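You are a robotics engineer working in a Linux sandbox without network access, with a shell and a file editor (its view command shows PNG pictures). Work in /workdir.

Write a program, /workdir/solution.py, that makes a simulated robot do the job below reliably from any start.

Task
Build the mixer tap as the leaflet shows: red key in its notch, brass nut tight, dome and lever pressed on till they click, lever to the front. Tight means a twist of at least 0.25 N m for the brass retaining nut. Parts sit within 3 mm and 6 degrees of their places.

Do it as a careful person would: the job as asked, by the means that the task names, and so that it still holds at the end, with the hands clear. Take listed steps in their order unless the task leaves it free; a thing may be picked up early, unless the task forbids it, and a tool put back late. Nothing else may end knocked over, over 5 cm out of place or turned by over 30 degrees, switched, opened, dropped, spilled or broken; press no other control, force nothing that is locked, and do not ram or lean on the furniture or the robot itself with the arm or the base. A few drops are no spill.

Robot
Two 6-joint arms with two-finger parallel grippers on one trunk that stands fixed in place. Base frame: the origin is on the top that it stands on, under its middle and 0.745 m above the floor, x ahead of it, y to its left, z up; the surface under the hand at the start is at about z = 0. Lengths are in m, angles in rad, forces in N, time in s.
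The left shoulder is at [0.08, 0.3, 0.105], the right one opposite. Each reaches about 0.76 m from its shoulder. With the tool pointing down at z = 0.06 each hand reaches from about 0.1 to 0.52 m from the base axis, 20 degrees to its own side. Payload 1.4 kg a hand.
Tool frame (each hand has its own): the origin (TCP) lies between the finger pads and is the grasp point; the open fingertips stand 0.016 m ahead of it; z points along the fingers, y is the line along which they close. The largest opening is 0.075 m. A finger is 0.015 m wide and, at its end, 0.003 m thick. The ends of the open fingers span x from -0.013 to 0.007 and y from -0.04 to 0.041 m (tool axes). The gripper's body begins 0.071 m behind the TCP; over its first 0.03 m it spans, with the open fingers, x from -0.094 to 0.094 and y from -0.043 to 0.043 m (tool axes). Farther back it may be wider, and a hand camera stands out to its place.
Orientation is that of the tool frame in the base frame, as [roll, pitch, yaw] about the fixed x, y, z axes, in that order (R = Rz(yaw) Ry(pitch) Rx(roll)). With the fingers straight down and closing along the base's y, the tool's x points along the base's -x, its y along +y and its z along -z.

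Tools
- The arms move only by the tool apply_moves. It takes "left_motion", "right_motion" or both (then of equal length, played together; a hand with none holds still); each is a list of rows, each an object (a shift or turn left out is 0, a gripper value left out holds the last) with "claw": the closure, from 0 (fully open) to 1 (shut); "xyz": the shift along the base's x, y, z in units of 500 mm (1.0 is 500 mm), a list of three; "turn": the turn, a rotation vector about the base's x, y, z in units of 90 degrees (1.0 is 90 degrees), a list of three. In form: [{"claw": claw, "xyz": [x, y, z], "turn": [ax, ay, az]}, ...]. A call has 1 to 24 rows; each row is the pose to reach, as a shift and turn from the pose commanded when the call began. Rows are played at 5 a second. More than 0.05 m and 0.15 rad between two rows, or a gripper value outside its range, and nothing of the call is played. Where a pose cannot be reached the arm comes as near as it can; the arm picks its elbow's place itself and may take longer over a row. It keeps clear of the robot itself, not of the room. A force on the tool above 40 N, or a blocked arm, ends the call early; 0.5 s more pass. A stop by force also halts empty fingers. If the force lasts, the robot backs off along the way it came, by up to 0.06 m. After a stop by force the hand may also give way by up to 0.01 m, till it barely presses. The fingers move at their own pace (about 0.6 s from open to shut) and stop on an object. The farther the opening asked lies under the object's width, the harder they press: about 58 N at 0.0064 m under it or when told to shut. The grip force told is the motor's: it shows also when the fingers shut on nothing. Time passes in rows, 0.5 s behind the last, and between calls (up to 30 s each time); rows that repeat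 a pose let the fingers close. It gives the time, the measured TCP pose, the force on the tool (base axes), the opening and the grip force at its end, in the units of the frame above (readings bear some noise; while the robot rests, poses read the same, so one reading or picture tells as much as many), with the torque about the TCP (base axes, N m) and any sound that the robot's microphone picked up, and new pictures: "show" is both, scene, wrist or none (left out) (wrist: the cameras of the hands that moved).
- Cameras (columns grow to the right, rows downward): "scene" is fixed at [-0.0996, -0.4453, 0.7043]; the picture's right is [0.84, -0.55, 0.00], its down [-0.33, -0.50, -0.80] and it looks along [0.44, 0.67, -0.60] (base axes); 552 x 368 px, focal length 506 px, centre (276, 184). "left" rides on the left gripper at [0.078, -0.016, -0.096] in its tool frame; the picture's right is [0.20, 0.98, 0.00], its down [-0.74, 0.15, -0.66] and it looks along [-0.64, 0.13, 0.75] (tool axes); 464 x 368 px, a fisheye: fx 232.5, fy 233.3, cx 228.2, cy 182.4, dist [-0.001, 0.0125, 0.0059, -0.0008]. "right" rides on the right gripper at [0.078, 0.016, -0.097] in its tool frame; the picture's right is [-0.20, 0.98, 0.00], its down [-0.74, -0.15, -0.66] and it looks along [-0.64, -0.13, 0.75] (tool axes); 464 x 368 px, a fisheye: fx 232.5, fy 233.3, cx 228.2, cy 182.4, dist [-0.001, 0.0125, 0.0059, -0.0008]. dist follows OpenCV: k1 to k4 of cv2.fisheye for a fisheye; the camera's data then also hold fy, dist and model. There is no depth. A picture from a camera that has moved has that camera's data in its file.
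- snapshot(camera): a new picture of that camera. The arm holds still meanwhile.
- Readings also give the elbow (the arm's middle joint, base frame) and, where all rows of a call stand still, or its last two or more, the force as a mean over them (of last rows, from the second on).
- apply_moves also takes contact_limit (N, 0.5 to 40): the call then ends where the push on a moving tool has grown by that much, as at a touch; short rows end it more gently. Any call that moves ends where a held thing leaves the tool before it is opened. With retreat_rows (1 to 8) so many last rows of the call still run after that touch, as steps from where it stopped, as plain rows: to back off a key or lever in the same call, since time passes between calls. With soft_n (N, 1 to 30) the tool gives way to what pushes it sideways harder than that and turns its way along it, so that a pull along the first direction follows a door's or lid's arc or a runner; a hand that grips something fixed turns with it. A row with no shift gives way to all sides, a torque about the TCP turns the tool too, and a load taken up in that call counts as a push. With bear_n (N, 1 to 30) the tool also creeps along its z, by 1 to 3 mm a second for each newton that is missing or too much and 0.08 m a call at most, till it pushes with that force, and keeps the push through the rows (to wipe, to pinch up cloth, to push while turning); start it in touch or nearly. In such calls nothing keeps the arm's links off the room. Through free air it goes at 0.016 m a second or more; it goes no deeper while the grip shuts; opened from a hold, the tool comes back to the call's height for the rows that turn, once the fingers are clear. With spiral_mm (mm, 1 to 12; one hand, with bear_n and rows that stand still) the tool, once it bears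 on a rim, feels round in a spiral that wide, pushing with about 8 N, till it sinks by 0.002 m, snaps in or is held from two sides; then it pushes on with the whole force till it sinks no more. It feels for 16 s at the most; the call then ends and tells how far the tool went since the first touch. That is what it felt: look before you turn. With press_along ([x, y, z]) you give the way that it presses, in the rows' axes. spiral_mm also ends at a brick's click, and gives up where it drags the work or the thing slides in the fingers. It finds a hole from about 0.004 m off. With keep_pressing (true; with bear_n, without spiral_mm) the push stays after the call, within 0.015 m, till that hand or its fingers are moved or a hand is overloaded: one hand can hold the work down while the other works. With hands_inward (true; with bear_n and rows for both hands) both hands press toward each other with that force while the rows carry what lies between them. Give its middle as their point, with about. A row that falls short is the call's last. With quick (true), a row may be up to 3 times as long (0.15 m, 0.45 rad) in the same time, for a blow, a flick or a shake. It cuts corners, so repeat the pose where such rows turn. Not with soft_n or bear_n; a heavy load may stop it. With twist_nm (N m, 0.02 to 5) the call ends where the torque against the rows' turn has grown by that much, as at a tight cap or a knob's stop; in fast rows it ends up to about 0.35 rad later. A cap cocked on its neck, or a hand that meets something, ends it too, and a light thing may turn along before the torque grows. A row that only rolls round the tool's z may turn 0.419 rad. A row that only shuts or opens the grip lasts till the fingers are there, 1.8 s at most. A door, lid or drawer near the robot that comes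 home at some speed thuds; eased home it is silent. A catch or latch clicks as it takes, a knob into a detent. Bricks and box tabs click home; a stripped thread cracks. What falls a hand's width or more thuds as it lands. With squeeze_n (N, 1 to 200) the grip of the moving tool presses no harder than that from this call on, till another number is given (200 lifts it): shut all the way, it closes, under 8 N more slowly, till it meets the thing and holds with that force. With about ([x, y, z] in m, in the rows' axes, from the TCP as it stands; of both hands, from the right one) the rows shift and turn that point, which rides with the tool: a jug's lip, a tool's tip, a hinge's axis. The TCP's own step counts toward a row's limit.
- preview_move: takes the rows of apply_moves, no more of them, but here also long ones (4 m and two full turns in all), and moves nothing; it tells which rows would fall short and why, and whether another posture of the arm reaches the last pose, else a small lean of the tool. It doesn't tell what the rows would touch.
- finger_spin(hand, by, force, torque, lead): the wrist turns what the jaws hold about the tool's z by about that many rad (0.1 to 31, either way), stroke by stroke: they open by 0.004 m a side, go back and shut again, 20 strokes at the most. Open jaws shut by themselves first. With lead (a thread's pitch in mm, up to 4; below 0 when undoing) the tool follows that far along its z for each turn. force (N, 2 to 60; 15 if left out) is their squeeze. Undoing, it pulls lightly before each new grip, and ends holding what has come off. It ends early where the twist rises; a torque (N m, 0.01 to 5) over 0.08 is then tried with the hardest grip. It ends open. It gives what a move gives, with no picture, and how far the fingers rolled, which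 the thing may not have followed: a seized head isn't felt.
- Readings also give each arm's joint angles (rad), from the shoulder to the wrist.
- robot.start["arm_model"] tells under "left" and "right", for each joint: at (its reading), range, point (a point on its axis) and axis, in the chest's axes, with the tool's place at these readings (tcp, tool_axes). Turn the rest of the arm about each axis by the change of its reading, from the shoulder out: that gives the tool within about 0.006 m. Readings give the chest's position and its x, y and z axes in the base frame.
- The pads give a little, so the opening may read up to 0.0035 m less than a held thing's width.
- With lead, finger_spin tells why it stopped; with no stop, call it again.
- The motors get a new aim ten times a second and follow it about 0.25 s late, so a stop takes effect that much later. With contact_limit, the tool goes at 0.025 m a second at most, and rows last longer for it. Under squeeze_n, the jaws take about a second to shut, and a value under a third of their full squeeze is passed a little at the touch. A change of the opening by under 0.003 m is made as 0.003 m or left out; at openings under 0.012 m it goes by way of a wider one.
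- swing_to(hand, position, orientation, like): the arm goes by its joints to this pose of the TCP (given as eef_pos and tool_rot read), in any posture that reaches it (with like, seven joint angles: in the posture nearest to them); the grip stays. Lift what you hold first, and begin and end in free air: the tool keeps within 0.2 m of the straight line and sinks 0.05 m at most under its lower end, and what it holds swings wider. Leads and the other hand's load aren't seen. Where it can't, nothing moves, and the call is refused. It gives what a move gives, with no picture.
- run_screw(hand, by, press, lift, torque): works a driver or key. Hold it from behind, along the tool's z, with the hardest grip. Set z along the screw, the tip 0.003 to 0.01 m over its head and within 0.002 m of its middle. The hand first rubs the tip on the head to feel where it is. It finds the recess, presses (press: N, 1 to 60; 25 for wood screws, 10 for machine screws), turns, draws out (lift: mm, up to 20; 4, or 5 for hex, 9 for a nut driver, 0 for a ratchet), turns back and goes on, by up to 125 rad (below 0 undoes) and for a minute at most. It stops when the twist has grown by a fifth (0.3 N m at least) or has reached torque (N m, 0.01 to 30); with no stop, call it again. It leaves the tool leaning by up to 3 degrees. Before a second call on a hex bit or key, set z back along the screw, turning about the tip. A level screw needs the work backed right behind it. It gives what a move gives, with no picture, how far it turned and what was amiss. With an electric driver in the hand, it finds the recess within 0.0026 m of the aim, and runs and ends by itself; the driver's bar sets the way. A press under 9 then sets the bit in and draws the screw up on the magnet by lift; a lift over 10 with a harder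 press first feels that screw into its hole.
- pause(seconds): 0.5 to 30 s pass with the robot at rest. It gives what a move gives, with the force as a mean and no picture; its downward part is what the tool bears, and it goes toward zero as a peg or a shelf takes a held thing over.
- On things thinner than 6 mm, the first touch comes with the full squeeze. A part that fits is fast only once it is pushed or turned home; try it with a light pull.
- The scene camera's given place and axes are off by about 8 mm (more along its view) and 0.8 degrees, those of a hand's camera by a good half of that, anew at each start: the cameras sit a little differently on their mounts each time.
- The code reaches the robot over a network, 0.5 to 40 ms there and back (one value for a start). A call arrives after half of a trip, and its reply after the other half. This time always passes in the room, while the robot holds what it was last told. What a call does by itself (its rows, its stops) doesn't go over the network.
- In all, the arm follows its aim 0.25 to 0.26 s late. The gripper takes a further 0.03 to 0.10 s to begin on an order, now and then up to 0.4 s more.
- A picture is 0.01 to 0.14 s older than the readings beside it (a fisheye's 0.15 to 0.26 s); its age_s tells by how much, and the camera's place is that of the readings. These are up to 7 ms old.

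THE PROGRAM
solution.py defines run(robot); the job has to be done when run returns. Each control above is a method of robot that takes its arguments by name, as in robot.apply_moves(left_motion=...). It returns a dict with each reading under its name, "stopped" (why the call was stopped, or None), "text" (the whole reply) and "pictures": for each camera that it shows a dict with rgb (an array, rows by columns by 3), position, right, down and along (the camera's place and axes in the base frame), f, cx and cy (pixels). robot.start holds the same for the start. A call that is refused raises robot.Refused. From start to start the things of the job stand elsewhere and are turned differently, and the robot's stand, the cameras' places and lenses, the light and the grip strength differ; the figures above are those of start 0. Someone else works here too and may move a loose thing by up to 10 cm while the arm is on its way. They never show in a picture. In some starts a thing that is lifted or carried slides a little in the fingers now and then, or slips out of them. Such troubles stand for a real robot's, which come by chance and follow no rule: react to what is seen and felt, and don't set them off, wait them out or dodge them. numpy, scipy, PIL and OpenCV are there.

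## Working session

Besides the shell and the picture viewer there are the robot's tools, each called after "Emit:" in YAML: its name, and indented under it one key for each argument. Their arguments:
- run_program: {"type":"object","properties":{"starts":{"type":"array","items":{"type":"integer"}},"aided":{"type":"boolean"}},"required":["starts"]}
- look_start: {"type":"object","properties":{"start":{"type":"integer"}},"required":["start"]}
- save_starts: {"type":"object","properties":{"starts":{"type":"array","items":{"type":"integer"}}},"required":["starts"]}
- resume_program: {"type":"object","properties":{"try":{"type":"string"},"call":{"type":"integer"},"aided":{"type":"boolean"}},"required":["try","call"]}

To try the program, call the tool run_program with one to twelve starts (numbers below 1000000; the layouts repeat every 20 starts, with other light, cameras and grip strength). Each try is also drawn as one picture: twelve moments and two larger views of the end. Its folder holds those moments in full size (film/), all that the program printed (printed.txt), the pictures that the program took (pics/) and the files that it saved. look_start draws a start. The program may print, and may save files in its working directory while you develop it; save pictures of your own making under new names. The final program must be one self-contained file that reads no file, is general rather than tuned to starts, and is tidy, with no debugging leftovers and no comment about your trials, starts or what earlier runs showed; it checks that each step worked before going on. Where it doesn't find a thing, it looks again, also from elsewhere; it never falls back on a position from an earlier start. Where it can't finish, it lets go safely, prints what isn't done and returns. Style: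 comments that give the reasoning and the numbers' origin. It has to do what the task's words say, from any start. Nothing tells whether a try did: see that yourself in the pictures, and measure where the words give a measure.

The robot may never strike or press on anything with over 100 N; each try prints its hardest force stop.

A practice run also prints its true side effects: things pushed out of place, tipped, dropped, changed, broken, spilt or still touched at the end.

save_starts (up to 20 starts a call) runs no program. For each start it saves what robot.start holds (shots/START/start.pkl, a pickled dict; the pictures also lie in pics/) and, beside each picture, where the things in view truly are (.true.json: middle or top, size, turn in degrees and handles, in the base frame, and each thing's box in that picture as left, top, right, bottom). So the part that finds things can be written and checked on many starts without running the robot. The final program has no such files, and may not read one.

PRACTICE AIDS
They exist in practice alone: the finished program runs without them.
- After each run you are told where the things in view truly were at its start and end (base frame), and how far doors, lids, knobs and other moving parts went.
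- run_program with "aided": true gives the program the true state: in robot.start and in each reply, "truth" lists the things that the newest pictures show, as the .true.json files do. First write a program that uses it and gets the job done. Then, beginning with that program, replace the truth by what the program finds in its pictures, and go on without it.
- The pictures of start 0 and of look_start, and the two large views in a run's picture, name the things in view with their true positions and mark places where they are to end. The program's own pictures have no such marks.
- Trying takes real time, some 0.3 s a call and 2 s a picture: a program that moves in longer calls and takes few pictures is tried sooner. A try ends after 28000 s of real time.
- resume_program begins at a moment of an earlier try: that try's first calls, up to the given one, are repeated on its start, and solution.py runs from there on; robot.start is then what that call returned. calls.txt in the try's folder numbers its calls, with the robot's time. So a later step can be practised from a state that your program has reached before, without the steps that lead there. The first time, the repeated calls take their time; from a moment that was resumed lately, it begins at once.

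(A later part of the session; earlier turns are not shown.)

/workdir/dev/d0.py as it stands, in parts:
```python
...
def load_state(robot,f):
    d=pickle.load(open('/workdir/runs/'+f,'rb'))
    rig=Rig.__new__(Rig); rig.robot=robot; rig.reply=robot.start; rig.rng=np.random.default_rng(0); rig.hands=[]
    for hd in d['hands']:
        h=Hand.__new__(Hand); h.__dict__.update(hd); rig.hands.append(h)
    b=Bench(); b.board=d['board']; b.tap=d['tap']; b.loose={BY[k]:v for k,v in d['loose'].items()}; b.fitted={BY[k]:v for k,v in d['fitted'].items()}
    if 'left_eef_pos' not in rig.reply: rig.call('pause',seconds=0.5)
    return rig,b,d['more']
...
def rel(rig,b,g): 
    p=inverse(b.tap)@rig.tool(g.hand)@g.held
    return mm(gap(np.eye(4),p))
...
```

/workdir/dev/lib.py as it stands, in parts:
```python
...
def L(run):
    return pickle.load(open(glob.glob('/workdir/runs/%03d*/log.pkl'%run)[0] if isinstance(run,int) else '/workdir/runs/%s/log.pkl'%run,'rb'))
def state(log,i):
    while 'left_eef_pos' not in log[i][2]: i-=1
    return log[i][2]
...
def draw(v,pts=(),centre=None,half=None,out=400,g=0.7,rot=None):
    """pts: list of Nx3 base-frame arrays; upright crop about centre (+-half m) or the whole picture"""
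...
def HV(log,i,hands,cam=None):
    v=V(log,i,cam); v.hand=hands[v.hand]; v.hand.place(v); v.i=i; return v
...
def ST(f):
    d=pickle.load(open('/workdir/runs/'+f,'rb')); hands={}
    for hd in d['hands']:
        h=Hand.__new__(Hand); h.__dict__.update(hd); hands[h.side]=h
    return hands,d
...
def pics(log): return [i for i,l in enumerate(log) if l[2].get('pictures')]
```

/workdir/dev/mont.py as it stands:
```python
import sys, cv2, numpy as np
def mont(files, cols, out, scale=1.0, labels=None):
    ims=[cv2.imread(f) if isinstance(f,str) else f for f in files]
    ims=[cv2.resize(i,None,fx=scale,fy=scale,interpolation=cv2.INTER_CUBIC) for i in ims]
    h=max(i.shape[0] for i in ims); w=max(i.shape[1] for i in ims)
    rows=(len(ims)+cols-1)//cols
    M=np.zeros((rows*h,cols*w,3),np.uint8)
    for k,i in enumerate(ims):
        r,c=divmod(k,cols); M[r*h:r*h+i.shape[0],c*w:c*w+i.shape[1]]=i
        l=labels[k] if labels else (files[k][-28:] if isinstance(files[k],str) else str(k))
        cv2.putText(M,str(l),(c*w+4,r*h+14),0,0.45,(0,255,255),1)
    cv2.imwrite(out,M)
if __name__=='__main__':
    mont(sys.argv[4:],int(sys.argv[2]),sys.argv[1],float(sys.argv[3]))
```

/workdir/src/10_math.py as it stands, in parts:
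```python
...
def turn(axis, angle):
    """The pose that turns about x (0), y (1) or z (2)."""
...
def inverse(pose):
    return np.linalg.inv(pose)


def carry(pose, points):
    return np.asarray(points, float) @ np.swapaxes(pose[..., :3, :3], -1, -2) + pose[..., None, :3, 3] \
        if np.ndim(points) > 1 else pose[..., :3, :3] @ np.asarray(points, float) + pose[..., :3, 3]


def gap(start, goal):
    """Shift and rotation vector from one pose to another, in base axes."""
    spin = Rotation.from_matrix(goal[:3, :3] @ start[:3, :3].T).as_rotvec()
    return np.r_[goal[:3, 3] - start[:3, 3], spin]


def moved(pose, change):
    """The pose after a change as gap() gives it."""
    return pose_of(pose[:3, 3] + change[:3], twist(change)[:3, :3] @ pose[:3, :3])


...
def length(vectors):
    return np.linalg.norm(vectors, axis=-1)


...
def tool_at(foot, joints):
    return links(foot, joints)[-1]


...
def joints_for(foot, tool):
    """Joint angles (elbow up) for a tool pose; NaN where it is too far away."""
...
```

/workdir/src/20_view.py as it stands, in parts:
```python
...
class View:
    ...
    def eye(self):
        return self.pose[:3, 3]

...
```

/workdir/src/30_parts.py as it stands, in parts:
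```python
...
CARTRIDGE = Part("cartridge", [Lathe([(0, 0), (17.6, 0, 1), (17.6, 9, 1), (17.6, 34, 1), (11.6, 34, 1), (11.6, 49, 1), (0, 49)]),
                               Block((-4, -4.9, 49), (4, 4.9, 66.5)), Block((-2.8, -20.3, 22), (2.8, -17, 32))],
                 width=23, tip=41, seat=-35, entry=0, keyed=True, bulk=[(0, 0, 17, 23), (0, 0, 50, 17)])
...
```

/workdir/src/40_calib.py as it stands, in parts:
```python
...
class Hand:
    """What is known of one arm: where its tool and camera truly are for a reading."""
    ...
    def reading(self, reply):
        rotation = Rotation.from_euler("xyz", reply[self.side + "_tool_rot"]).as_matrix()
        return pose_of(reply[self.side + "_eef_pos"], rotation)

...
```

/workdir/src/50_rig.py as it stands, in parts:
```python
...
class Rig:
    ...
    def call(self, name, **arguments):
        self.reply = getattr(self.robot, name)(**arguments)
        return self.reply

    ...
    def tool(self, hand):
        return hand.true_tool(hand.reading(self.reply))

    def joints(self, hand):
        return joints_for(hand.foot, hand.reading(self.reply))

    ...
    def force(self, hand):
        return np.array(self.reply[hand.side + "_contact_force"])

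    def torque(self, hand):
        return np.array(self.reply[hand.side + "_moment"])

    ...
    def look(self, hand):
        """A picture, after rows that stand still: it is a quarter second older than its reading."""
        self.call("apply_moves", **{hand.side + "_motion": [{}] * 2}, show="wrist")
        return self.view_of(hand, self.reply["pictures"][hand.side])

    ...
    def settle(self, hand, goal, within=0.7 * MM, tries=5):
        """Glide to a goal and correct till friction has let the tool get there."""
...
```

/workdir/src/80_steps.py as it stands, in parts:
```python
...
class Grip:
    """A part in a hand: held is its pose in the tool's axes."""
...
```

```bash
cd /workdir && cat src/70_plan.py src/80_steps.py dev/rec.py dev/d0.py dev/m3.py dev/lib.py build.sh
```

```text
# ---------------------------------------------------------------- what is where

class Bench:
    """The poses of the board, the tap and the parts that are still loose."""

    def __init__(self):
        self.board = self.tap = None
        self.loose, self.fitted = {}, {}

    def tap_shape(self):
        return SLAB + BODY + [solid for part, seat in self.fitted.items() for solid in placed(part.shape, seat)]

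    def things(self, but=None):
        return [(ROOM, np.eye(4)), (RESTS + LEAFLET, self.board), (self.tap_shape(), self.tap)] \
            + [(part.shape, pose) for part, pose in self.loose.items() if part is not but]


# ---------------------------------------------------------------- choosing grasps

PAD_END = np.array([1, 0, 14]) * MM     # tool axes; the middle of a pad's end
HEADINGS, LEANS = (grid.ravel() for grid in np.meshgrid(np.arange(0, 360, 7.5) * DEG, np.arange(8, 45, 5) * DEG))
LIFT = 0.05
HOVER = 0.025


def grasps(part):
    """Tool poses, in the part's axes, that take it by its round."""
    return shift(z=part.tip) @ leaning(HEADINGS, LEANS) @ shift(*-PAD_END)


def load_of(part, held):
    """The balls that cover a part, for its pose in the tool's axes."""
    return np.column_stack([carry(held, part.bulk[:, :3]), part.bulk[:, 3]])


def strain(hand, tools, lift):
    """How awkward tool poses are, each with the same one lifted; infinite out of reach."""
    joints = joints_for(hand.foot, inverse(hand.base) @ np.array([tools, shift(z=lift) @ tools])) - hand.offsets
    room = joint_room(joints).min(0)
    reach = length(tools[..., :2, 3] - hand.foot[:2])
    cost = (0.12 / np.maximum(room, 0.01)) ** 2 + (np.maximum(reach - 0.3, 0) / 0.15) ** 2 + (joints[0, ..., 4] / 0.6) ** 2
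    return np.where(room > JOINT_MARGIN, cost, np.inf)


def grasp_costs(hand, part, pose, lift, things):
    """The cost of each grasp on a part that stands at a pose among things."""
    tools = pose @ grasps(part)
    # The finger is symmetric about the upright at a lean of 17 degrees.
    costs = strain(hand, tools, lift) + ((LEANS - 20 * DEG) / (18 * DEG)) ** 2
    within = np.flatnonzero(np.isfinite(costs))
    if len(within):
        joints = hand.joints_to_reach(shift(z=np.array([0, lift / 2, lift]))[:, None] @ tools[within])
        balls = arm_balls(hand, joints, part.gape)
        # The pads have to pass the part itself closely, and may brush it.
        room = np.minimum(clearance(things, *balls), clearance([(part.shape, pose)], *balls) + 5 * MM).min(0)
        costs[within] += np.where(room > 2 * MM, (5 * MM / np.maximum(room, MM)) ** 3, np.inf)
    return costs


# ---------------------------------------------------------------- taking and bringing

class Grip:
    """A part in a hand: held is its pose in the tool's axes."""

    def __init__(self, hand, part, held):
        self.hand, self.part, self.held = hand, part, held

    def tool_for(self, pose):
        return pose @ inverse(self.held)


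def between_pads(held):
    """A round part's pose in the tool's axes once the jaws have centred and squared it."""
    axis = held[:3, 2]
    change = np.r_[0, -held[1, 3], 0, np.cross(axis, unit(axis * [1, 0, 1]))]
    return moved(held, change)


def heading_of(held):
    """The way the fingers point, in the part's axes."""
    return np.arctan2(-held[1, 0], held[1, 1])


def take(rig, bench, hand, part, grasp):
    things = bench.things()
    rig.jaws(hand, part.gape)
    rig.travel(hand, hand.joints_to_reach(shift(z=LIFT) @ bench.loose[part] @ grasp), things)
    views = []
    for doubt, lift in ((3 * MM, 0.4 * LIFT), (1.5 * MM, 0), (1.5 * MM, 0)):
        views.append(rig.look(hand))
        tilt = 1.5 * DEG * (part in (SPOUT, CARTRIDGE))
        pose, support = fit_shape(views, part.shape, bench.loose[part], [doubt, doubt, doubt / 2, tilt, tilt, 2 * DEG * part.keyed])
        print("  see", part.name, mm(gap(bench.loose[part], pose)), round(support, 2))
        bench.loose[part] = pose
        rig.settle(hand, shift(z=lift) @ pose @ grasp, within=1.5 * MM)
    held = inverse(rig.tool(hand)) @ pose
    width = rig.jaws(hand, 0)
    grip = Grip(hand, part, between_pads(held))
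    print("  width", width, mm(gap(inverse(grasp), held)))
    del bench.loose[part]
    rig.glide(hand, shift(z=LIFT) @ rig.tool(hand))
    see_grip(rig, grip, [rig.look(hand)])
    return grip


def see_grip(rig, grip, views):
    doubt = [0.8 * MM, 0.4 * MM, 0.8 * MM, 0.4 * DEG, 1.0 * DEG, 1.5 * DEG * grip.part.keyed]
    held, support = fit_shape(views, grip.part.shape, grip.held, doubt, rider=lambda view: view.tool, heading=heading_of(grip.held))
    print("  held", mm(gap(grip.held, held)), round(support, 2))
    grip.held = held


def see_tap(bench, views, grip=None, doubt=1.5 * MM):
    hiding = [] if grip is None else [(grip.part.shape, views[-1].tool @ grip.held)]
    pose, support = fit_shape(views, bench.tap_shape(), bench.tap, [doubt, doubt, doubt, 0.3 * DEG, 0.3 * DEG, 0.5 * DEG], hiding)
    print("  tap", mm(gap(bench.tap, pose)), round(support, 2))
    bench.tap = pose


def bring(rig, bench, grip, yaw=0.0):
    hand, part = grip.hand, grip.part

    def over(height):
        return grip.tool_for(bench.tap @ shift(z=part.entry + height) @ turn(2, yaw))

    rig.travel(hand, hand.joints_to_reach(over(HOVER)), bench.things(), load_of(part, grip.held))
    for height in (0.01, 0.004):
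        view = rig.look(hand)
        see_tap(bench, [view], grip)
        rig.settle(hand, over(height))
    view = rig.look(hand)
    see_tap(bench, [view], grip)
    rig.settle(hand, over(0.004))


import pickle, time, traceback
class Rec:
    def __init__(s, robot):
        s.r = robot; s.start = robot.start; s.Refused = robot.Refused; s.log = [('start', {}, robot.start)]
    def __getattr__(s, name):
        f = getattr(s.r, name)
        def g(**kw):
            r = f(**kw); s.log.append((name, kw, r))
            t = r.get('text', '')
            if r.get('stopped') or 'out of reach' in t: print('  [%d] !!' % (len(s.log) - 1), r.get('stopped'), [l[:200] for l in t.split('\n') if 'out of reach' in l])
            return r
        return g
    def save(s): pickle.dump(s.log, open('log.pkl', 'wb'))
np.set_printoptions(precision=4, suppress=True, linewidth=170)
_inner = globals().get('run')
def run(robot):
    rec = Rec(robot)
    try: (globals().get('dev') or _inner)(rec)
    except Exception: traceback.print_exc(limit=-4); print(traceback.format_exc(limit=-4)[-1500:])
    finally: rec.save()
NAMES={'granite offcut with the tap body':'tap','swivel spout':'spout','tap cartridge':'cartridge','brass retaining nut':'nut','chrome dome':'dome','tap lever':'lever','tap kit board':'board','mixer tap leaflet':'leaflet'}
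def true_poses(things):
    o={}
    for t in things:
        n=NAMES.get(t['name']); c=np.array(t['centre']); Y=turn(2,t['yaw']*DEG)
        if n=='tap': o[n]=shift(c[0],c[1],t['foot_top_z'][1])@Y@shift(y=0.0453)
        elif n=='spout': o[n]=shift(*c)@Y@turn(0,t['tilt']*DEG)@shift(0,0.081,-0.0455)
        elif n=='board': o[n]=shift(c[0],c[1],0.009)@Y@turn(2,np.pi/2)
        elif n=='leaflet': o[n]=shift(c[0],c[1],0)@Y
        elif n: o[n]=shift(*c)@Y@shift(0,{'lever':.0405,'cartridge':.0015}.get(n,0),-{'lever':.0158,'cartridge':.0337,'nut':.007,'dome':.0142}[n])
    return o
BY={p.name:p for p in PARTS}
def truth(robot):
    T={}
    for l in robot.log: T.update(true_poses(l[2].get('truth',[])))
    return T
def mm(g): return (np.asarray(g)*np.repeat([1000,57.3],3)[:len(g)]).round(1)
def save_state(robot,rig,bench,**more):
    n=len(robot.log)-1
    pickle.dump(dict(hands=[h.__dict__ for h in rig.hands],board=bench.board,tap=bench.tap,loose={p.name:v for p,v in bench.loose.items()},fitted={p.name:v for p,v in bench.fitted.items()},more=more),open('state%d.pkl'%n,'wb'))
    print('state',n)
def load_state(robot,f):
    d=pickle.load(open('/workdir/runs/'+f,'rb'))
    rig=Rig.__new__(Rig); rig.robot=robot; rig.reply=robot.start; rig.rng=np.random.default_rng(0); rig.hands=[]
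    for hd in d['hands']:
        h=Hand.__new__(Hand); h.__dict__.update(hd); rig.hands.append(h)
    b=Bench(); b.board=d['board']; b.tap=d['tap']; b.loose={BY[k]:v for k,v in d['loose'].items()}; b.fitted={BY[k]:v for k,v in d['fitted'].items()}
    if 'left_eef_pos' not in rig.reply: rig.call('pause',seconds=0.5)
    return rig,b,d['more']
def begin(robot):
    rig=Rig(robot); views=survey(rig)
    for hand in rig.hands: hand.find_mount([v for v in views if v.hand is hand])
    print('agree',calibrate(rig.hands,views))
    T=truth(robot); b=Bench(); b.board=T['board']
    b.tap=fit_shape(views,SLAB+BODY,T['tap'],[.003,.003,.002,.005,.005,.02])[0]
    for P in PARTS: b.loose[P]=fit_shape(views,P.shape,T[P.name],[.003,.003,.002,.05*(P is SPOUT),.03*(P is SPOUT),.05*P.keyed])[0]
    return rig,b,views
def rel(rig,b,g): 
    p=inverse(b.tap)@rig.tool(g.hand)@g.held
    return mm(gap(np.eye(4),p))
def extra(r): return [l[:150] for l in r['text'].split('\n') if not any(l.startswith(k) for k in('time_s','left_','right_','chest','left joints','right joints'))]
def say(tag,rig,b,g):
    r=rig.reply; s=g.hand.side
    print(tag,len(rig.robot.log)-1,rel(rig,b,g),'F',r[s+'_contact_force'],'M',r[s+'_moment'],'w',r[s+'_gripper_width'],extra(r))
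def press(rig,b,g,**kw):
    rig.call('apply_moves',**{g.hand.side+'_motion':[{}]*kw.pop('n',2)},press_along=list(-b.tap[:3,2]),**kw); say('press %s'%kw,rig,b,g)
def swing(rig,b,g,angle,**kw):
    t=rig.tool(g.hand); n=int(abs(angle)/kw.pop('step',0.1))+1
    path=g.hand.joints_to_reach(b.tap@turn(2,np.linspace(0,angle,n+1)[1:])@inverse(b.tap)@t)
    assert joint_room(path).min()>0
    rig.play(g.hand,path,**kw); say('swing %.0f'%np.degrees(angle),rig,b,g)
def leave(rig,b,g,up):
    rig.jaws(g.hand,g.part.gape); b.fitted[g.part]=shift(z=g.part.seat)
    rig.glide(g.hand,shift(z=up)@rig.tool(g.hand))
def best(h,P,b):
    a=grasp_costs(h,P,b.loose[P],LIFT,b.things(P)); o=[]
    yaws=[0] if P.keyed else np.arange(0,360,30)*DEG
    for y in yaws: o.append(a+grasp_costs(h,P,b.tap@shift(z=P.seat)@turn(2,y),P.entry-P.seat+HOVER,b.things(P)))
    j,k=np.unravel_index(np.argmin(o),np.shape(o)); print('grasp',P.name,np.degrees([HEADINGS[k],LEANS[k],yaws[j]]),np.min(o))
    return grasps(P)[k],yaws[j]
def dev(robot):
    rig,b,views=begin(robot); h=rig.hands[0]
    G,y=best(h,SPOUT,b); g=take(rig,b,h,SPOUT,G); bring(rig,b,g,y); say('over',rig,b,g)
    press(rig,b,g,bear_n=25,spiral_mm=4); rig.look(h)
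    leave(rig,b,g,0.07); save_state(robot,rig,b)
    G,y=best(h,CARTRIDGE,b); g=take(rig,b,h,CARTRIDGE,G); bring(rig,b,g,y); say('over',rig,b,g)
    save_state(robot,rig,b,held=g.held)
    press(rig,b,g,bear_n=12,spiral_mm=4); rig.look(h)
    save_state(robot,rig,b,held=g.held)
    for a in (6,-12,6):
        swing(rig,b,g,a*DEG,step=0.02,bear_n=8,press_along=list(-b.tap[:3,2]))
        if rel(rig,b,g)[2]<-26: break
    press(rig,b,g,bear_n=25); rig.look(h)
    leave(rig,b,g,0.05); rig.look(h); save_state(robot,rig,b)
    G,y=best(h,NUT,b); g=take(rig,b,h,NUT,G); bring(rig,b,g,y); say('over',rig,b,g)
    save_state(robot,rig,b,held=g.held)
import glob,pickle,json,sys,time
sys.path.insert(0,'/workdir/dev')
from mont import mont
for _f in sorted(glob.glob('/workdir/src/*.py')): exec(compile(open(_f).read(),_f,'exec'))
np.set_printoptions(precision=4,suppress=True,linewidth=170)
def L(run):
    return pickle.load(open(glob.glob('/workdir/runs/%03d*/log.pkl'%run)[0] if isinstance(run,int) else '/workdir/runs/%s/log.pkl'%run,'rb'))
def state(log,i):
    while 'left_eef_pos' not in log[i][2]: i-=1
    return log[i][2]
def read_pose(r,h): return pose_of(r[h+'_eef_pos'],Rotation.from_euler('xyz',r[h+'_tool_rot']).as_matrix())
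def V(log,i,cam=None):
    d=log[i][2]['pictures']; cam=cam or list(d)[0]; v=View(d[cam])
    if cam!='scene':
        s=state(log,i); v.hand=cam; v.reading=read_pose(s,cam); v.tool=v.reading; v.opening=s[cam+'_gripper_width']; v.mount=inverse(v.reading)@v.pose
    return v
def gam(im,g=0.7): return (255*(im/255.)**g).astype(np.uint8)
def draw(v,pts=(),centre=None,half=None,out=400,g=0.7,rot=None):
    """pts: list of Nx3 base-frame arrays; upright crop about centre (+-half m) or the whole picture"""
    cols=[(0,255,0),(0,0,255),(255,128,0),(0,255,255),(255,0,255)]
    if centre is None:
        s=out/368; im=cv2.resize(gam(v.rgb[...,::-1],g),None,fx=s,fy=s,interpolation=cv2.INTER_CUBIC); f=lambda P:(v.project(P)+.5)*s-.5
    else:
        T=np.array(centre,float); a=unit(T-v.eye); r=unit(np.cross(a,UP)); d=np.cross(a,r); res=2*half/out; D=length(T-v.eye)
        x,y=np.meshgrid((np.arange(out)-out/2)*res,(np.arange(out)-out/2)*res)
        im=gam(sample(v.rgb,v.project(T+x[...,None]*r+y[...,None]*d),cv2.INTER_CUBIC)[...,::-1],g).copy()
        f=lambda P:np.c_[(P-v.eye)@r,(P-v.eye)@d]/((P-v.eye)@a)[:,None]*D/res+out/2
    for k,P in enumerate(pts):
        if len(P):
            for u in f(np.asarray(P)):
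                if np.abs(u).max()<5000: cv2.circle(im,(int(u[0]*16),int(u[1]*16)),12,cols[k%5],-1,cv2.LINE_AA,4)
    if centre is None and v.hand and rot is not False: im=cv2.rotate(im,cv2.ROTATE_180)
    return im
def outline(v,shape,pose,px=4,hiding=()):
    back=inverse(pose); e=carry(back,v.eye)
    return carry(pose,seen_contours(shape,e,px*length(e)/v.focal[0],[(o,back@p) for o,p in hiding])[0])
def start(s): return [('start',{},pickle.load(open('/workdir/shots/%d/start.pkl'%s,'rb')))]
def HV(log,i,hands,cam=None):
    v=V(log,i,cam); v.hand=hands[v.hand]; v.hand.place(v); v.i=i; return v
def calib(log,idx,st=None):
    hands={h:Hand(h,st or log[0][2]) for h in('left','right')}
    views=[HV(log,i,hands,h) for i in idx for h in (log[i][2].get('pictures') or {}) if h!='scene']
    q=[hd.find_mount([v for v in views if v.hand is hd][:6]) for hd in hands.values()]
    return hands,views,q,calibrate(list(hands.values()),views)
NAMES={'granite offcut with the tap body':'tap','swivel spout':'spout','tap cartridge':'cartridge','brass retaining nut':'nut','chrome dome':'dome','tap lever':'lever','tap kit board':'board','mixer tap leaflet':'leaflet'}
def true_poses(things):
    o={}
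    for t in things:
        n=NAMES.get(t['name']); c=np.array(t['centre']); Y=turn(2,t['yaw']*DEG)
        if n=='tap': o[n]=shift(c[0],c[1],t['foot_top_z'][1])@Y@shift(y=0.0453)
        elif n=='spout': o[n]=shift(*c)@Y@turn(0,t['tilt']*DEG)@shift(0,0.081,-0.0455)
        elif n=='board': o[n]=shift(c[0],c[1],0.009)@Y
        elif n=='leaflet': o[n]=shift(c[0],c[1],0)@Y
        elif n: o[n]=shift(*c)@Y@shift(0,{'lever':.0405,'cartridge':.0015}.get(n,0),-{'lever':.0158,'cartridge':.0337,'nut':.007,'dome':.0142}[n])
    return o
def S(s):
    log=pickle.load(open(glob.glob('/workdir/runs/00[789]_start%d/log.pkl'%s)[0],'rb'))
    T={}
    for l in log: T.update(true_poses(l[2].get('truth',[])))
    return log,T
def SC(s,fresh=False):
    """calibrated survey of start s (cached poses)"""
    import os
    log,T=S(s); idx=[i for i,l in enumerate(log) if l[2].get('pictures')]; f='/workdir/dev/cache/s%d.pkl'%s
    if fresh or not os.path.exists(f):
        hands,views,q,n=calib(log,idx); os.makedirs('/workdir/dev/cache',exist_ok=True)
        pickle.dump(({k:h.__dict__ for k,h in hands.items()},[v.pose for v in views],q,n),open(f,'wb'))
    hd,poses,q,n=pickle.load(open(f,'rb'))
    hands={k:Hand(k,log[0][2]) for k in hd}
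    for k in hd: hands[k].__dict__.update(hd[k])
    views=[HV(log,i,hands,h) for i in idx for h in log[i][2]['pictures'] if h!='scene']
    for v,p in zip(views,poses): v.pose=p; v.tool=p@inverse(v.hand.mount)
    return hands,views,T,(q,n)
def ST(f):
    d=pickle.load(open('/workdir/runs/'+f,'rb')); hands={}
    for hd in d['hands']:
        h=Hand.__new__(Hand); h.__dict__.update(hd); hands[h.side]=h
    return hands,d
def mm(g): return (np.asarray(g)*np.repeat([1000,57.3],3)[:len(g)]).round(1)
def pics(log): return [i for i,l in enumerate(log) if l[2].get('pictures')]
#!/bin/bash
# build.sh            -> final program
# build.sh rec        -> final program + recorder
# build.sh NAME       -> sources + recorder + dev/d0.py + dev/NAME.py (defines dev(robot))
cd /workdir
if [ -z "$1" ]; then cat src/*.py > solution.py
elif [ "$1" = rec ]; then cat src/*.py dev/rec.py > solution.py
else cat src/*.py dev/rec.py dev/d0.py dev/$1.py > solution.py; fi
python3 -m py_compile solution.py && wc -l solution.py
```

View /workdir/start0/pics/000_scene.png

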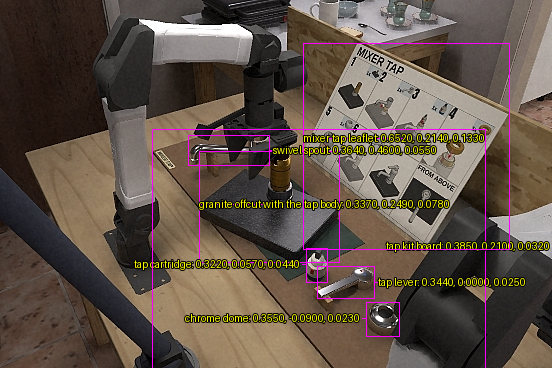

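```bash
cd /workdir && cat > /tmp/k.py <<'E'
exec(open('/workdir/dev/lib.py').read())
def jac(foot,q):
    T=tool_at(foot,q); return np.column_stack([gap(T,tool_at(foot,q+1e-6*e))/1e-6 for e in np.eye(6)])
rows=[]
for run in ('010_start2','012_start2'):
    log=L(run); h=Hand('left',log[0][2])
    for i in range(1,len(log)):
        n,kw,r=log[i]
        if n!='apply_moves' or 'left_motion' not in kw or r['stopped'] or 'bear_n' in kw or 'out of reach' in r['text']: continue
        p=state(log,i-1); row=kw['left_motion'][-1]
        ch=np.r_[np.array(row.get('xyz',[0,0,0]))*.5,np.array(row.get('turn',[0,0,0]))*np.pi/2]
        if length(ch[:3])>0.03 or length(ch[3:])>0.1 or 'claw' in row: continue
        q0=joints_for(h.foot,h.reading(p)); q1=joints_for(h.foot,h.reading(r))
        dqc=joints_for(h.foot,moved(h.reading(p),ch))-q0
        t0=jac(h.foot,q0).T@np.r_[p['left_contact_force'],p['left_moment']]; t1=jac(h.foot,q1).T@np.r_[r['left_contact_force'],r['left_moment']]
        rows.append(np.r_[dqc,q1-q0,t1-t0,t1])
R=np.array(rows); print(len(R))
for j in range(6):
    e=R[:,j]-R[:,6+j]; dt=R[:,12+j]
    k=(e@dt)/(e@e); print(j,'kp',round(k,1),'corr',np.corrcoef(e,dt)[0,1].round(2),'e rms deg',np.degrees(e.std()).round(2),'tau range',np.percentile(R[:,18+j],[2,25,50,75,98]).round(2))
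print(log[60][2]['text'])
E
OMP_NUM_THREADS=1 python3 /tmp/k.py; cat runs/012_start2/printed.txt | cut -c1-260 | head -60
```

```text
agree 539
grasp spout [292.5  23.    0. ] 0.7904166719844997
  see spout [ 1.3 -1.2 -0.6  0.5 -0.1  0. ] 0.63
  see spout [-0.2  0.2 -0.1 -0.2 -0.3 -0.3] 0.56
  see spout [-0.   0.1 -0.   0.2 -0.1  0.2] 0.58
  width 0.0507 [-0.8  0.6 -0.3 -0.  -0.  -0. ]
  [41] !! stopped in row 1 (left hand): the held thing left the tool; the commanded pose is now the measured one []
  held [ 0.1 -0.4 -0.2  0.  -0.1  0.8] 0.22
  tap [-0.1 -1.3 -1.5 -0.1  0.2 -0.1] 0.76
  tap [-0.2 -0.2  0.1 -0.1  0.1 -0. ] 0.79
  tap [ 0.8  1.1  0.  -0.  -0.   0.4] 0.78
over 52 [ 0.5  0.4  3.4  0.   0.  -0.2] F [-0.7, 0.1, -0.7] M [0.0, -0.03, -0.01] w 0.0 []
press {'bear_n': 25, 'spiral_mm': 4} 53 [  2.9  -2.5 -51.5  -3.2   1.1   3.1] F [-7.1, 3.3, 9.9] M [0.02, -0.02, 0.17] w 0.0 ['the left tool went since the first touch: [0.0013, 0.0002, 0.0018]']
  [56] !! stopped in row 2 (left hand): the force on the tool passed its limit at 49 N (the readings are from after the stop); the commanded pose is now the measured one []
state 56
grasp cartridge [ 7.5 28.   0. ] 6.752686918140636
  see cartridge [ 1.  -4.8  0.9 -1.4 -0.8  0.5] 0.65
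  see cartridge [ 0.  -0.4 -0.1 -0.9 -0.2  0.3] 0.44
  see cartridge [-0.4  2.2 -1.   1.1 -0.   1.3] 0.43
  width 0.0218 [ 1.2 -0.9  0.6  0.2  0.5 -0. ]
  held [-0.1  0.4  0.3  0.   0.7 -0.3] 0.54
  tap [ 2.3  1.5  0.5 -0.1  0.1 -0.3] 0.47
  tap [ 0.5  1.1 -0.4 -0.  -0.1 -0. ] 0.47
  tap [ 0.5  0.6 -0.  -0.1 -0.   0.1] 0.46
over 78 [ 0.1 -0.6  4.   0.  -0.  -0.4] F [0.4, -1.7, 0.8] M [0.01, 0.03, 0.04] w 0.0218 ['stops so far: 1, the hardest at 49 N']
state 78
  [79] !! stopped in row 2 (left hand): it sank and bears again, or is held from two sides; the commanded pose is now the measured one []
press {'bear_n': 12, 'spiral_mm': 4} 79 [  2.8   0.2 -19.7  -1.6  -2.3  -0.8] F [1.1, -2.2, -0.1] M [0.04, 0.09, 0.01] w 0.0218 ['the left tool went since the first touch: [0.0003, 0.0008, -0.0055]', 'stops so far: 1, the hardest at 49 N', 'stopped in row 2 (l
state 80
swing 6 81 [  3.3  -0.  -21.7  -2.7  -3.5   3.7] F [-1.7, -1.2, 11.2] M [0.21, 0.07, -0.05] w 0.0216 ['stops so far: 1, the hardest at 49 N']
swing -12 82 [  3.8  -1.  -23.3  -3.5  -3.7  -6.1] F [-2.9, -0.3, 7.5] M [0.08, 0.15, 0.18] w 0.0216 ['stops so far: 1, the hardest at 49 N']
swing 6 83 [  4.2  -1.4 -24.5  -3.5  -4.3  -2.6] F [-2.6, 3.3, 11.6] M [0.17, 0.08, -0.32] w 0.0216 ['stops so far: 1, the hardest at 49 N']
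press {'bear_n': 25} 84 [  4.8  -1.3 -26.9  -4.1  -4.8  -2.4] F [-3.8, 1.3, 15.9] M [0.45, 0.22, -0.1] w 0.0216 ['stops so far: 1, the hardest at 49 N']
  [86] !! None ["left hand out of reach, approached as far as the arm can: row 1 (row 1: the arm can't take that pose from this posture; short by 0.0 m and 0.07 rad)"]
state 88
grasp nut [ 45.  33. 270.] 5.354608760326289
  see nut [-1.9 -3.1  3.6  0.   0.   0. ] 0.71
  see nut [ 0.2 -0.2 -1.   0.   0.   0. ] 0.48
  see nut [-0.1  0.2 -0.6  0.   0.   0. ] 0.41
  width 0.0481 [-0.8 -0.3 -1.3 -0.2 -0.3 -0.1]
  held [-0.4  0.3 -1.5  0.  -1.1 -0. ] 0.65
  tap [ 0.3 -1.  -1.  -0.  -0.1 -0.9] 0.42
  tap [-0.6 -0.1  1.   0.2 -0.   0.1] 0.43
  tap [ 1.  -0.1 -0.9 -0.1  0.1  0. ] 0.44
over 115 [  0.3   0.3  26.6  -0.2   0.3 -89.8] F [-0.4, 0.5, 0.0] M [0.08, 0.01, -0.09] w 0.0481 ['stops so far: 1, the hardest at 49 N']
state 115
numpy/linalg/_linalg.py:2431: RuntimeWarning: invalid value encountered in det
  r = _umath_linalg.det(a, signature=signature)
Traceback (most recent call last):
  File "/tmp/k.py", line 15, in <module>
    t0=jac(h.foot,q0).T@np.r_[p['left_contact_force'],p['left_moment']]; t1=jac(h.foot,q1).T@np.r_[r['left_contact_force'],r['left_moment']]
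       ~~~^^^^^^^^^^^
  File "/tmp/k.py", line 3, in jac
    T=tool_at(foot,q); return np.column_stack([gap(T,tool_at(foot,q+1e-6*e))/1e-6 for e in np.eye(6)])
                                               ~~~^^^^^^^^^^^^^^^^^^^^^^^^^^
  File "/workdir/src/10_math.py", line 58, in gap
    spin = Rotation.from_matrix(goal[:3, :3] @ start[:3, :3].T).as_rotvec()
           ~~~~~~~~~~~~~~~~~~~~^^^^^^^^^^^^^^^^^^^^^^^^^^^^^^^^
  File "scipy/spatial/transform/_rotation.pyx", line 1159, in scipy.spatial.transform._rotation.Rotation.from_matrix
numpy.linalg.LinAlgError: SVD did not converge
```

```bash
cd /workdir && sed -i 's/        t0=jac/        if np.isnan(np.r_[q0,q1,dqc]).any(): continue\n        t0=jac/' /tmp/k.py && OMP_NUM_THREADS=1 python3 /tmp/k.py 2>&1 | cut -c1-220
```

```text
72
0 kp 22.1 corr 0.12 e rms deg 0.16 tau range [-0.77 -0.24 -0.09  0.17  0.58]
1 kp 21.2 corr 0.07 e rms deg 0.19 tau range [-2.77 -0.34 -0.01  0.25  1.6 ]
2 kp -94.4 corr -0.29 e rms deg 0.31 tau range [-2.84 -0.81 -0.21  0.41  2.52]
3 kp 85.5 corr 0.25 e rms deg 0.22 tau range [-2.34 -0.52 -0.14  0.33  1.49]
4 kp -14.6 corr -0.22 e rms deg 0.15 tau range [-0.35 -0.1  -0.01  0.12  0.27]
5 kp -2.3 corr -0.05 e rms deg 0.2 tau range [-0.31 -0.07 -0.01  0.06  0.22]
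time_s: 133.9
left_eef_pos: [0.429, -0.077, 0.0954]
left_tool_rot: [3.067, 0.571, 1.482]
left_contact_force: [8.6, -7.0, 2.7]
left_moment: [0.08, 0.03, -0.01]
left_gripper_width: 0.0416
left_grip_force: 0.0
left_joint angles: [0.73, 0.771, 0.0, 0.913, 1.03, 1.173, -0.82]
left_elbow: [0.2121, 0.164, 0.294]
right_eef_pos: [0.3135, -0.5035, 0.2383]
right_tool_rot: [-2.789, 0.232, -2.049]
right_contact_force: [-0.1, 1.1, 0.3]
right_moment: [-0.05, 0.02, -0.04]
right_gripper_width: 0.0749
right_grip_force: 0.1
right_joint angles: [-0.693, -0.023, 0.0, 1.419, 1.436, 1.283, -1.698]
right_elbow: [0.0711, -0.309, 0.369]
left joints allow a turn about the tool's z of: [1.222, -2.967]
chest position: [0.0001, 0.0, 0.1052]
chest axes: [[1.0, 0.0, 0.0], [0.0, 1.0, 0.0], [0.0, 0.0, 1.0]]
stops so far: 1, the hardest at 49 N
```

```bash
cd /workdir && cat > dev/m4.py <<'E'
def jac(foot,q):
    T=tool_at(foot,q); return np.column_stack([gap(T,tool_at(foot,q+1e-6*e))/1e-6 for e in np.eye(6)])
def dev(robot):
    rig,b,more=load_state(robot,'012_start2/state78.pkl'); h=rig.hands[0]; g=Grip(h,CARTRIDGE,more['held'])
    cmd=h.reading(rig.reply)
    def step(ch):
        nonlocal cmd
        ch=np.array(ch,float)
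        r=rig.call('apply_moves',left_motion=[{'xyz':list(ch[:3]/.5),'turn':list(ch[3:]/(np.pi/2))}])
        cmd=moved(cmd,ch); q=rig.joints(h)
        print(rel(rig,b,g),'F',rig.force(h),'e',np.degrees(joints_for(h.foot,cmd)-q).round(2),'tau',(jac(h.foot,q).T@np.r_[rig.force(h),rig.torque(h)]).round(2))
    # turn the key well off the notch so that it lands on the rim
    t=rig.tool(h); rig.settle(h,b.tap@turn(2,0.3)@inverse(b.tap)@t); cmd=h.reading(rig.reply)
    print('q',rig.joints(h))
    for k in range(8): step([0,0,-.003,0,0,0])
    for k in range(10): step([0,0,-.002,0,0,0])
    rig.look(h)
    for k in range(12): step([0,0,.002,0,0,0])
    rig.look(h)
E
./build.sh m4
```

```text
1169 solution.py
```

Emit:
resume_program:
  try: "012_start2"
  call: 78
  aided: true

```text
start 2: the program ran to its end; ended at 179 s after 33 calls; force stops 1, the hardest at 49 N; side effects: tap cartridge is still touched; picture: runs/013_start2/film.png
truly, at the start (base frame, m): granite offcut with the tap body middle [0.277, 0.084, 0.078], turned 2.0 degrees; swivel spout middle [0.415, 0.421, 0.034], turned 94.0 degrees; tap cartridge middle [0.431, -0.067, 0.043], turned -99.0 degrees; brass retaining nut middle [0.405, -0.19, 0.016], turned -90.0 degrees; chrome dome middle [0.305, -0.19, 0.023], turned -90.0 degrees; tap lever middle [0.294, -0.1, 0.025], turned -90.0 degrees; tap kit board middle [0.335, 0.11, 0.032], turned -90.0 degrees; mixer tap leaflet middle [0.599, 0.114, 0.133], turned -88.0 degrees
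truly, at the end (base frame, m): granite offcut with the tap body middle [0.28, 0.087, 0.078], turned 2.0 degrees; swivel spout middle [0.412, 0.42, 0.034], turned 92.0 degrees; tap cartridge middle [0.281, 0.131, 0.163], turned 14.0 degrees; brass retaining nut middle [0.405, -0.19, 0.016], turned -90.0 degrees; chrome dome middle [0.305, -0.19, 0.023], turned -90.0 degrees; tap lever middle [0.295, -0.1, 0.025], turned -90.0 degrees; tap kit board middle [0.335, 0.11, 0.032], turned -90.0 degrees; mixer tap leaflet middle [0.599, 0.114, 0.133], turned -88.0 degrees
12  0.02]
[ 2.5  0.8 -9.1 -2.3 -2.3 16.5] F [-3.3  0.7 11.9] e [ 0.15  2.33  2.56 -1.72 -0.82  0.02] tau [-0.46 -3.02 -2.81  0.26  0.1  -0.13]
[ 3.1  0.7 -9.5 -2.6 -2.7 16.5] F [-1.8 -0.2 13.5] e [ 0.18  2.65  2.55 -1.63 -0.96  0.07] tau [-0.38 -3.22 -3.54 -0.18  0.26 -0.08]
[  3.4   0.8 -10.   -2.5  -2.6  16.5] F [-3.3  1.1 13. ] e [ 0.13  2.45  3.08 -2.06 -0.98  0.07] tau [-0.36 -3.29 -3.07  0.29  0.26 -0.15]
[  4.1   1.  -10.8  -2.4  -2.9  16.5] F [-3.5 -1.8 15.7] e [ 0.18  2.43  3.32 -2.23 -1.21  0.08] tau [-0.96 -3.81 -4.25 -0.36 -0.04  0.04]
[  4.4   0.7 -11.7  -2.7  -3.   16.5] F [-4.1  0.3 14.4] e [ 0.15  2.71  3.3  -2.14 -1.2   0.08] tau [-0.65 -3.64 -3.53  0.17  0.08 -0.09]
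[  5.1   0.5 -14.2  -2.8  -3.3  16.5] F [-2.5 -0.4 15.1] e [ 0.24  2.88  2.96 -1.78 -1.4   0.08] tau [-0.59 -3.62 -3.97 -0.19  0.29 -0.14]
[  5.3   0.7 -14.5  -2.6  -3.2  16.4] F [-4.3  1.  12.3] e [ 0.19  2.82  2.5  -1.36 -1.41  0.17] tau [-0.56 -3.22 -2.85  0.37  0.1  -0.13]
[  5.4   0.6 -14.5  -2.4  -3.3  16.4] F [-3.7  1.6  9.9] e [ 0.34  2.61  2.21 -1.11 -1.6   0.09] tau [-0.37 -2.63 -2.13  0.51  0.21 -0.21]
[  5.4   0.6 -14.5  -2.4  -3.2  16.4] F [-3.9  2.3  9.6] e [ 0.23  2.67  1.72 -0.66 -1.46  0.17] tau [-0.22 -2.66 -1.97  0.64  0.21 -0.17]
[  5.2   0.8 -14.3  -2.   -2.9  16.5] F [-3.   1.1  8.8] e [ 0.24  2.24  1.73 -0.76 -1.47  0.05] tau [-0.35 -2.39 -2.03  0.29  0.09 -0.12]
[  5.2   0.8 -14.2  -2.   -2.9  16.5] F [-3.8  2.   7.7] e [ 0.24  2.31  1.23 -0.34 -1.47  0.05] tau [-0.25 -2.21 -1.49  0.64  0.05 -0.12]
[  5.2   0.9 -14.1  -1.6  -2.7  16.5] F [-2.1  2.4  2.2] e [ 0.2   1.91  1.19 -0.32 -1.44  0.11] tau [ 0.13 -0.8  -0.05  0.68  0.14 -0.14]
[  5.1   0.8 -14.2  -1.5  -2.5  16.5] F [-2.7  1.4  4.8] e [ 0.16  1.81  0.84 -0.01 -1.34  0.17] tau [-0.23 -1.49 -0.94  0.41  0.07 -0.11]
[  5.2   0.8 -14.   -1.1  -2.3  16.5] F [-2.8  1.6  3.6] e [ 0.18  1.38  0.84 -0.05 -1.39  0.11] tau [-0.23 -1.19 -0.52  0.54 -0.08 -0.13]
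[  5.1   0.8 -13.9  -0.9  -2.1  16.5] F [-2.1  2.2  2.6] e [ 0.13  1.17  0.6   0.16 -1.32  0.18] tau [ 0.04 -0.9  -0.2   0.62  0.07 -0.15]
[  4.5   0.2 -13.9  -0.8  -2.1  16.3] F [-0.9  2.7 -0.6] e [ 0.35  1.12  0.2   0.43 -1.37  0.1 ] tau [ 0.27 -0.13  0.58  0.6   0.15 -0.21]
[  4.9   1.1 -13.5  -0.5  -1.9  16.6] F [-0.9  1.2 -0.2] e [ 0.09  0.86  0.11  0.43 -1.28  0.05] tau [ 0.09 -0.08  0.31  0.36  0.02 -0.06]
[  4.8   1.1 -13.4  -0.4  -1.6  16.7] F [-1.2  1.   0.2] e [-0.06  0.73 -0.16  0.65 -1.08  0.07] tau [-0.04 -0.22  0.18  0.32 -0.06 -0.06]
```

```bash
cd /workdir && cut -c1-200 runs/013_start2/printed.txt | head -16; cat > /tmp/v.py <<'E'
exec(open('/workdir/dev/lib.py').read())
log=L(13); hands,d=ST('012_start2/state78.pkl')
ims=[]
for i in pics(log)[-2:]:
    v=HV(log,i,hands,'left'); c=carry(d['tap'],(0,0,0.01))
    ims.append(draw(v,[],c,0.05,out=500))
cv2.imwrite('/workdir/viz/a.png',np.hstack(ims))
E
OMP_NUM_THREADS=1 python3 /tmp/v.py
```

```text
q [-0.8636 -0.0853  0.0116 -0.1335  0.4676  1.2598]
[ 0.7 -0.2  2.   0.  -0.1 16.7] F [ 0.2 -0.1  2.4] e [-0.11 -0.2   0.61 -0.41 -0.   -0.01] tau [ 0.04 -0.52 -0.63 -0.07  0.06  0.01]
[-0.3  0.5 -2.2  0.5  0.1 16.6] F [ 1.5 -1.1  1.9] e [ 0.03 -0.4   0.54 -0.64 -0.07 -0.11] tau [-0.   -0.25 -0.77 -0.44  0.01  0.03]
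[ 0.2  1.2 -2.3 -0.1 -0.1 16.8] F [ 1.5 -2.7  3.1] e [-0.24  0.1   0.75 -0.71  0.03 -0.03] tau [-0.23 -0.43 -1.31 -0.78 -0.13  0.18]
[ 0.1  0.8 -2.8 -0.4 -0.3 16.7] F [-0.4 -1.3  4.9] e [-0.13  0.3   1.13 -0.94  0.    0.04] tau [-0.31 -1.1  -1.42 -0.29 -0.09  0.07]
[ 0.7  1.5 -3.2 -0.9 -0.7 16.7] F [-1.4 -2.   7. ] e [-0.28  0.91  1.1  -0.84 -0.06  0.16] tau [-0.6  -1.59 -1.97 -0.32 -0.2   0.1 ]
[ 0.7  1.4 -3.5 -1.2 -0.9 16.7] F [-0.3  0.2  5.9] e [-0.23  1.16  1.48 -1.11 -0.09  0.13] tau [ 0.02 -1.41 -1.52 -0.06  0.11  0.01]
[ 1.3  0.8 -5.2 -1.1 -1.1 16.6] F [ 0.  -0.3  7. ] e [-0.12  0.99  1.89 -1.32 -0.27  0.12] tau [-0.08 -1.65 -1.94 -0.26  0.19 -0.02]
[ 1.   0.2 -6.1 -1.5 -1.4 16.5] F [-2.8  2.7  7.1] e [ 0.09  1.38  1.98 -1.35 -0.35  0.05] tau [ 0.03 -1.96 -1.2   0.79  0.23 -0.23]
[ 1.6  1.  -8.1 -1.5 -1.5 16.5] F [-1.4 -1.1 10.3] e [-0.04  1.54  1.81 -1.22 -0.44  0.13] tau [-0.49 -2.47 -2.83 -0.32  0.05  0.  ]
[ 1.8  0.9 -8.4 -1.7 -1.6 16.4] F [-1.7  0.9  9.1] e [-0.02  1.71  2.02 -1.34 -0.48  0.26] tau [-0.13 -2.31 -2.18  0.15  0.22 -0.1 ]
[ 2.1  0.9 -8.6 -2.  -1.9 16.6] F [-1.7 -2.2 13.3] e [ 0.03  1.97  2.14 -1.43 -0.61  0.07] tau [-0.79 -2.99 -3.66 -0.46  0.02 -0.05]
[ 2.3  0.8 -8.8 -2.1 -2.1 16.4] F [-2.4 -0.5 12.1] e [ 0.06  2.13  2.39 -1.57 -0.66  0.18] tau [-0.47 -2.98 -3.16 -0.14  0.12  0.02]
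[ 2.5  0.8 -9.1 -2.3 -2.3 16.5] F [-3.3  0.7 11.9] e [ 0.15  2.33  2.56 -1.72 -0.82  0.02] tau [-0.46 -3.02 -2.81  0.26  0.1  -0.13]
[ 3.1  0.7 -9.5 -2.6 -2.7 16.5] F [-1.8 -0.2 13.5] e [ 0.18  2.65  2.55 -1.63 -0.96  0.07] tau [-0.38 -3.22 -3.54 -0.18  0.26 -0.08]
[  3.4   0.8 -10.   -2.5  -2.6  16.5] F [-3.3  1.1 13. ] e [ 0.13  2.45  3.08 -2.06 -0.98  0.07] tau [-0.36 -3.29 -3.07  0.29  0.26 -0.15]
```

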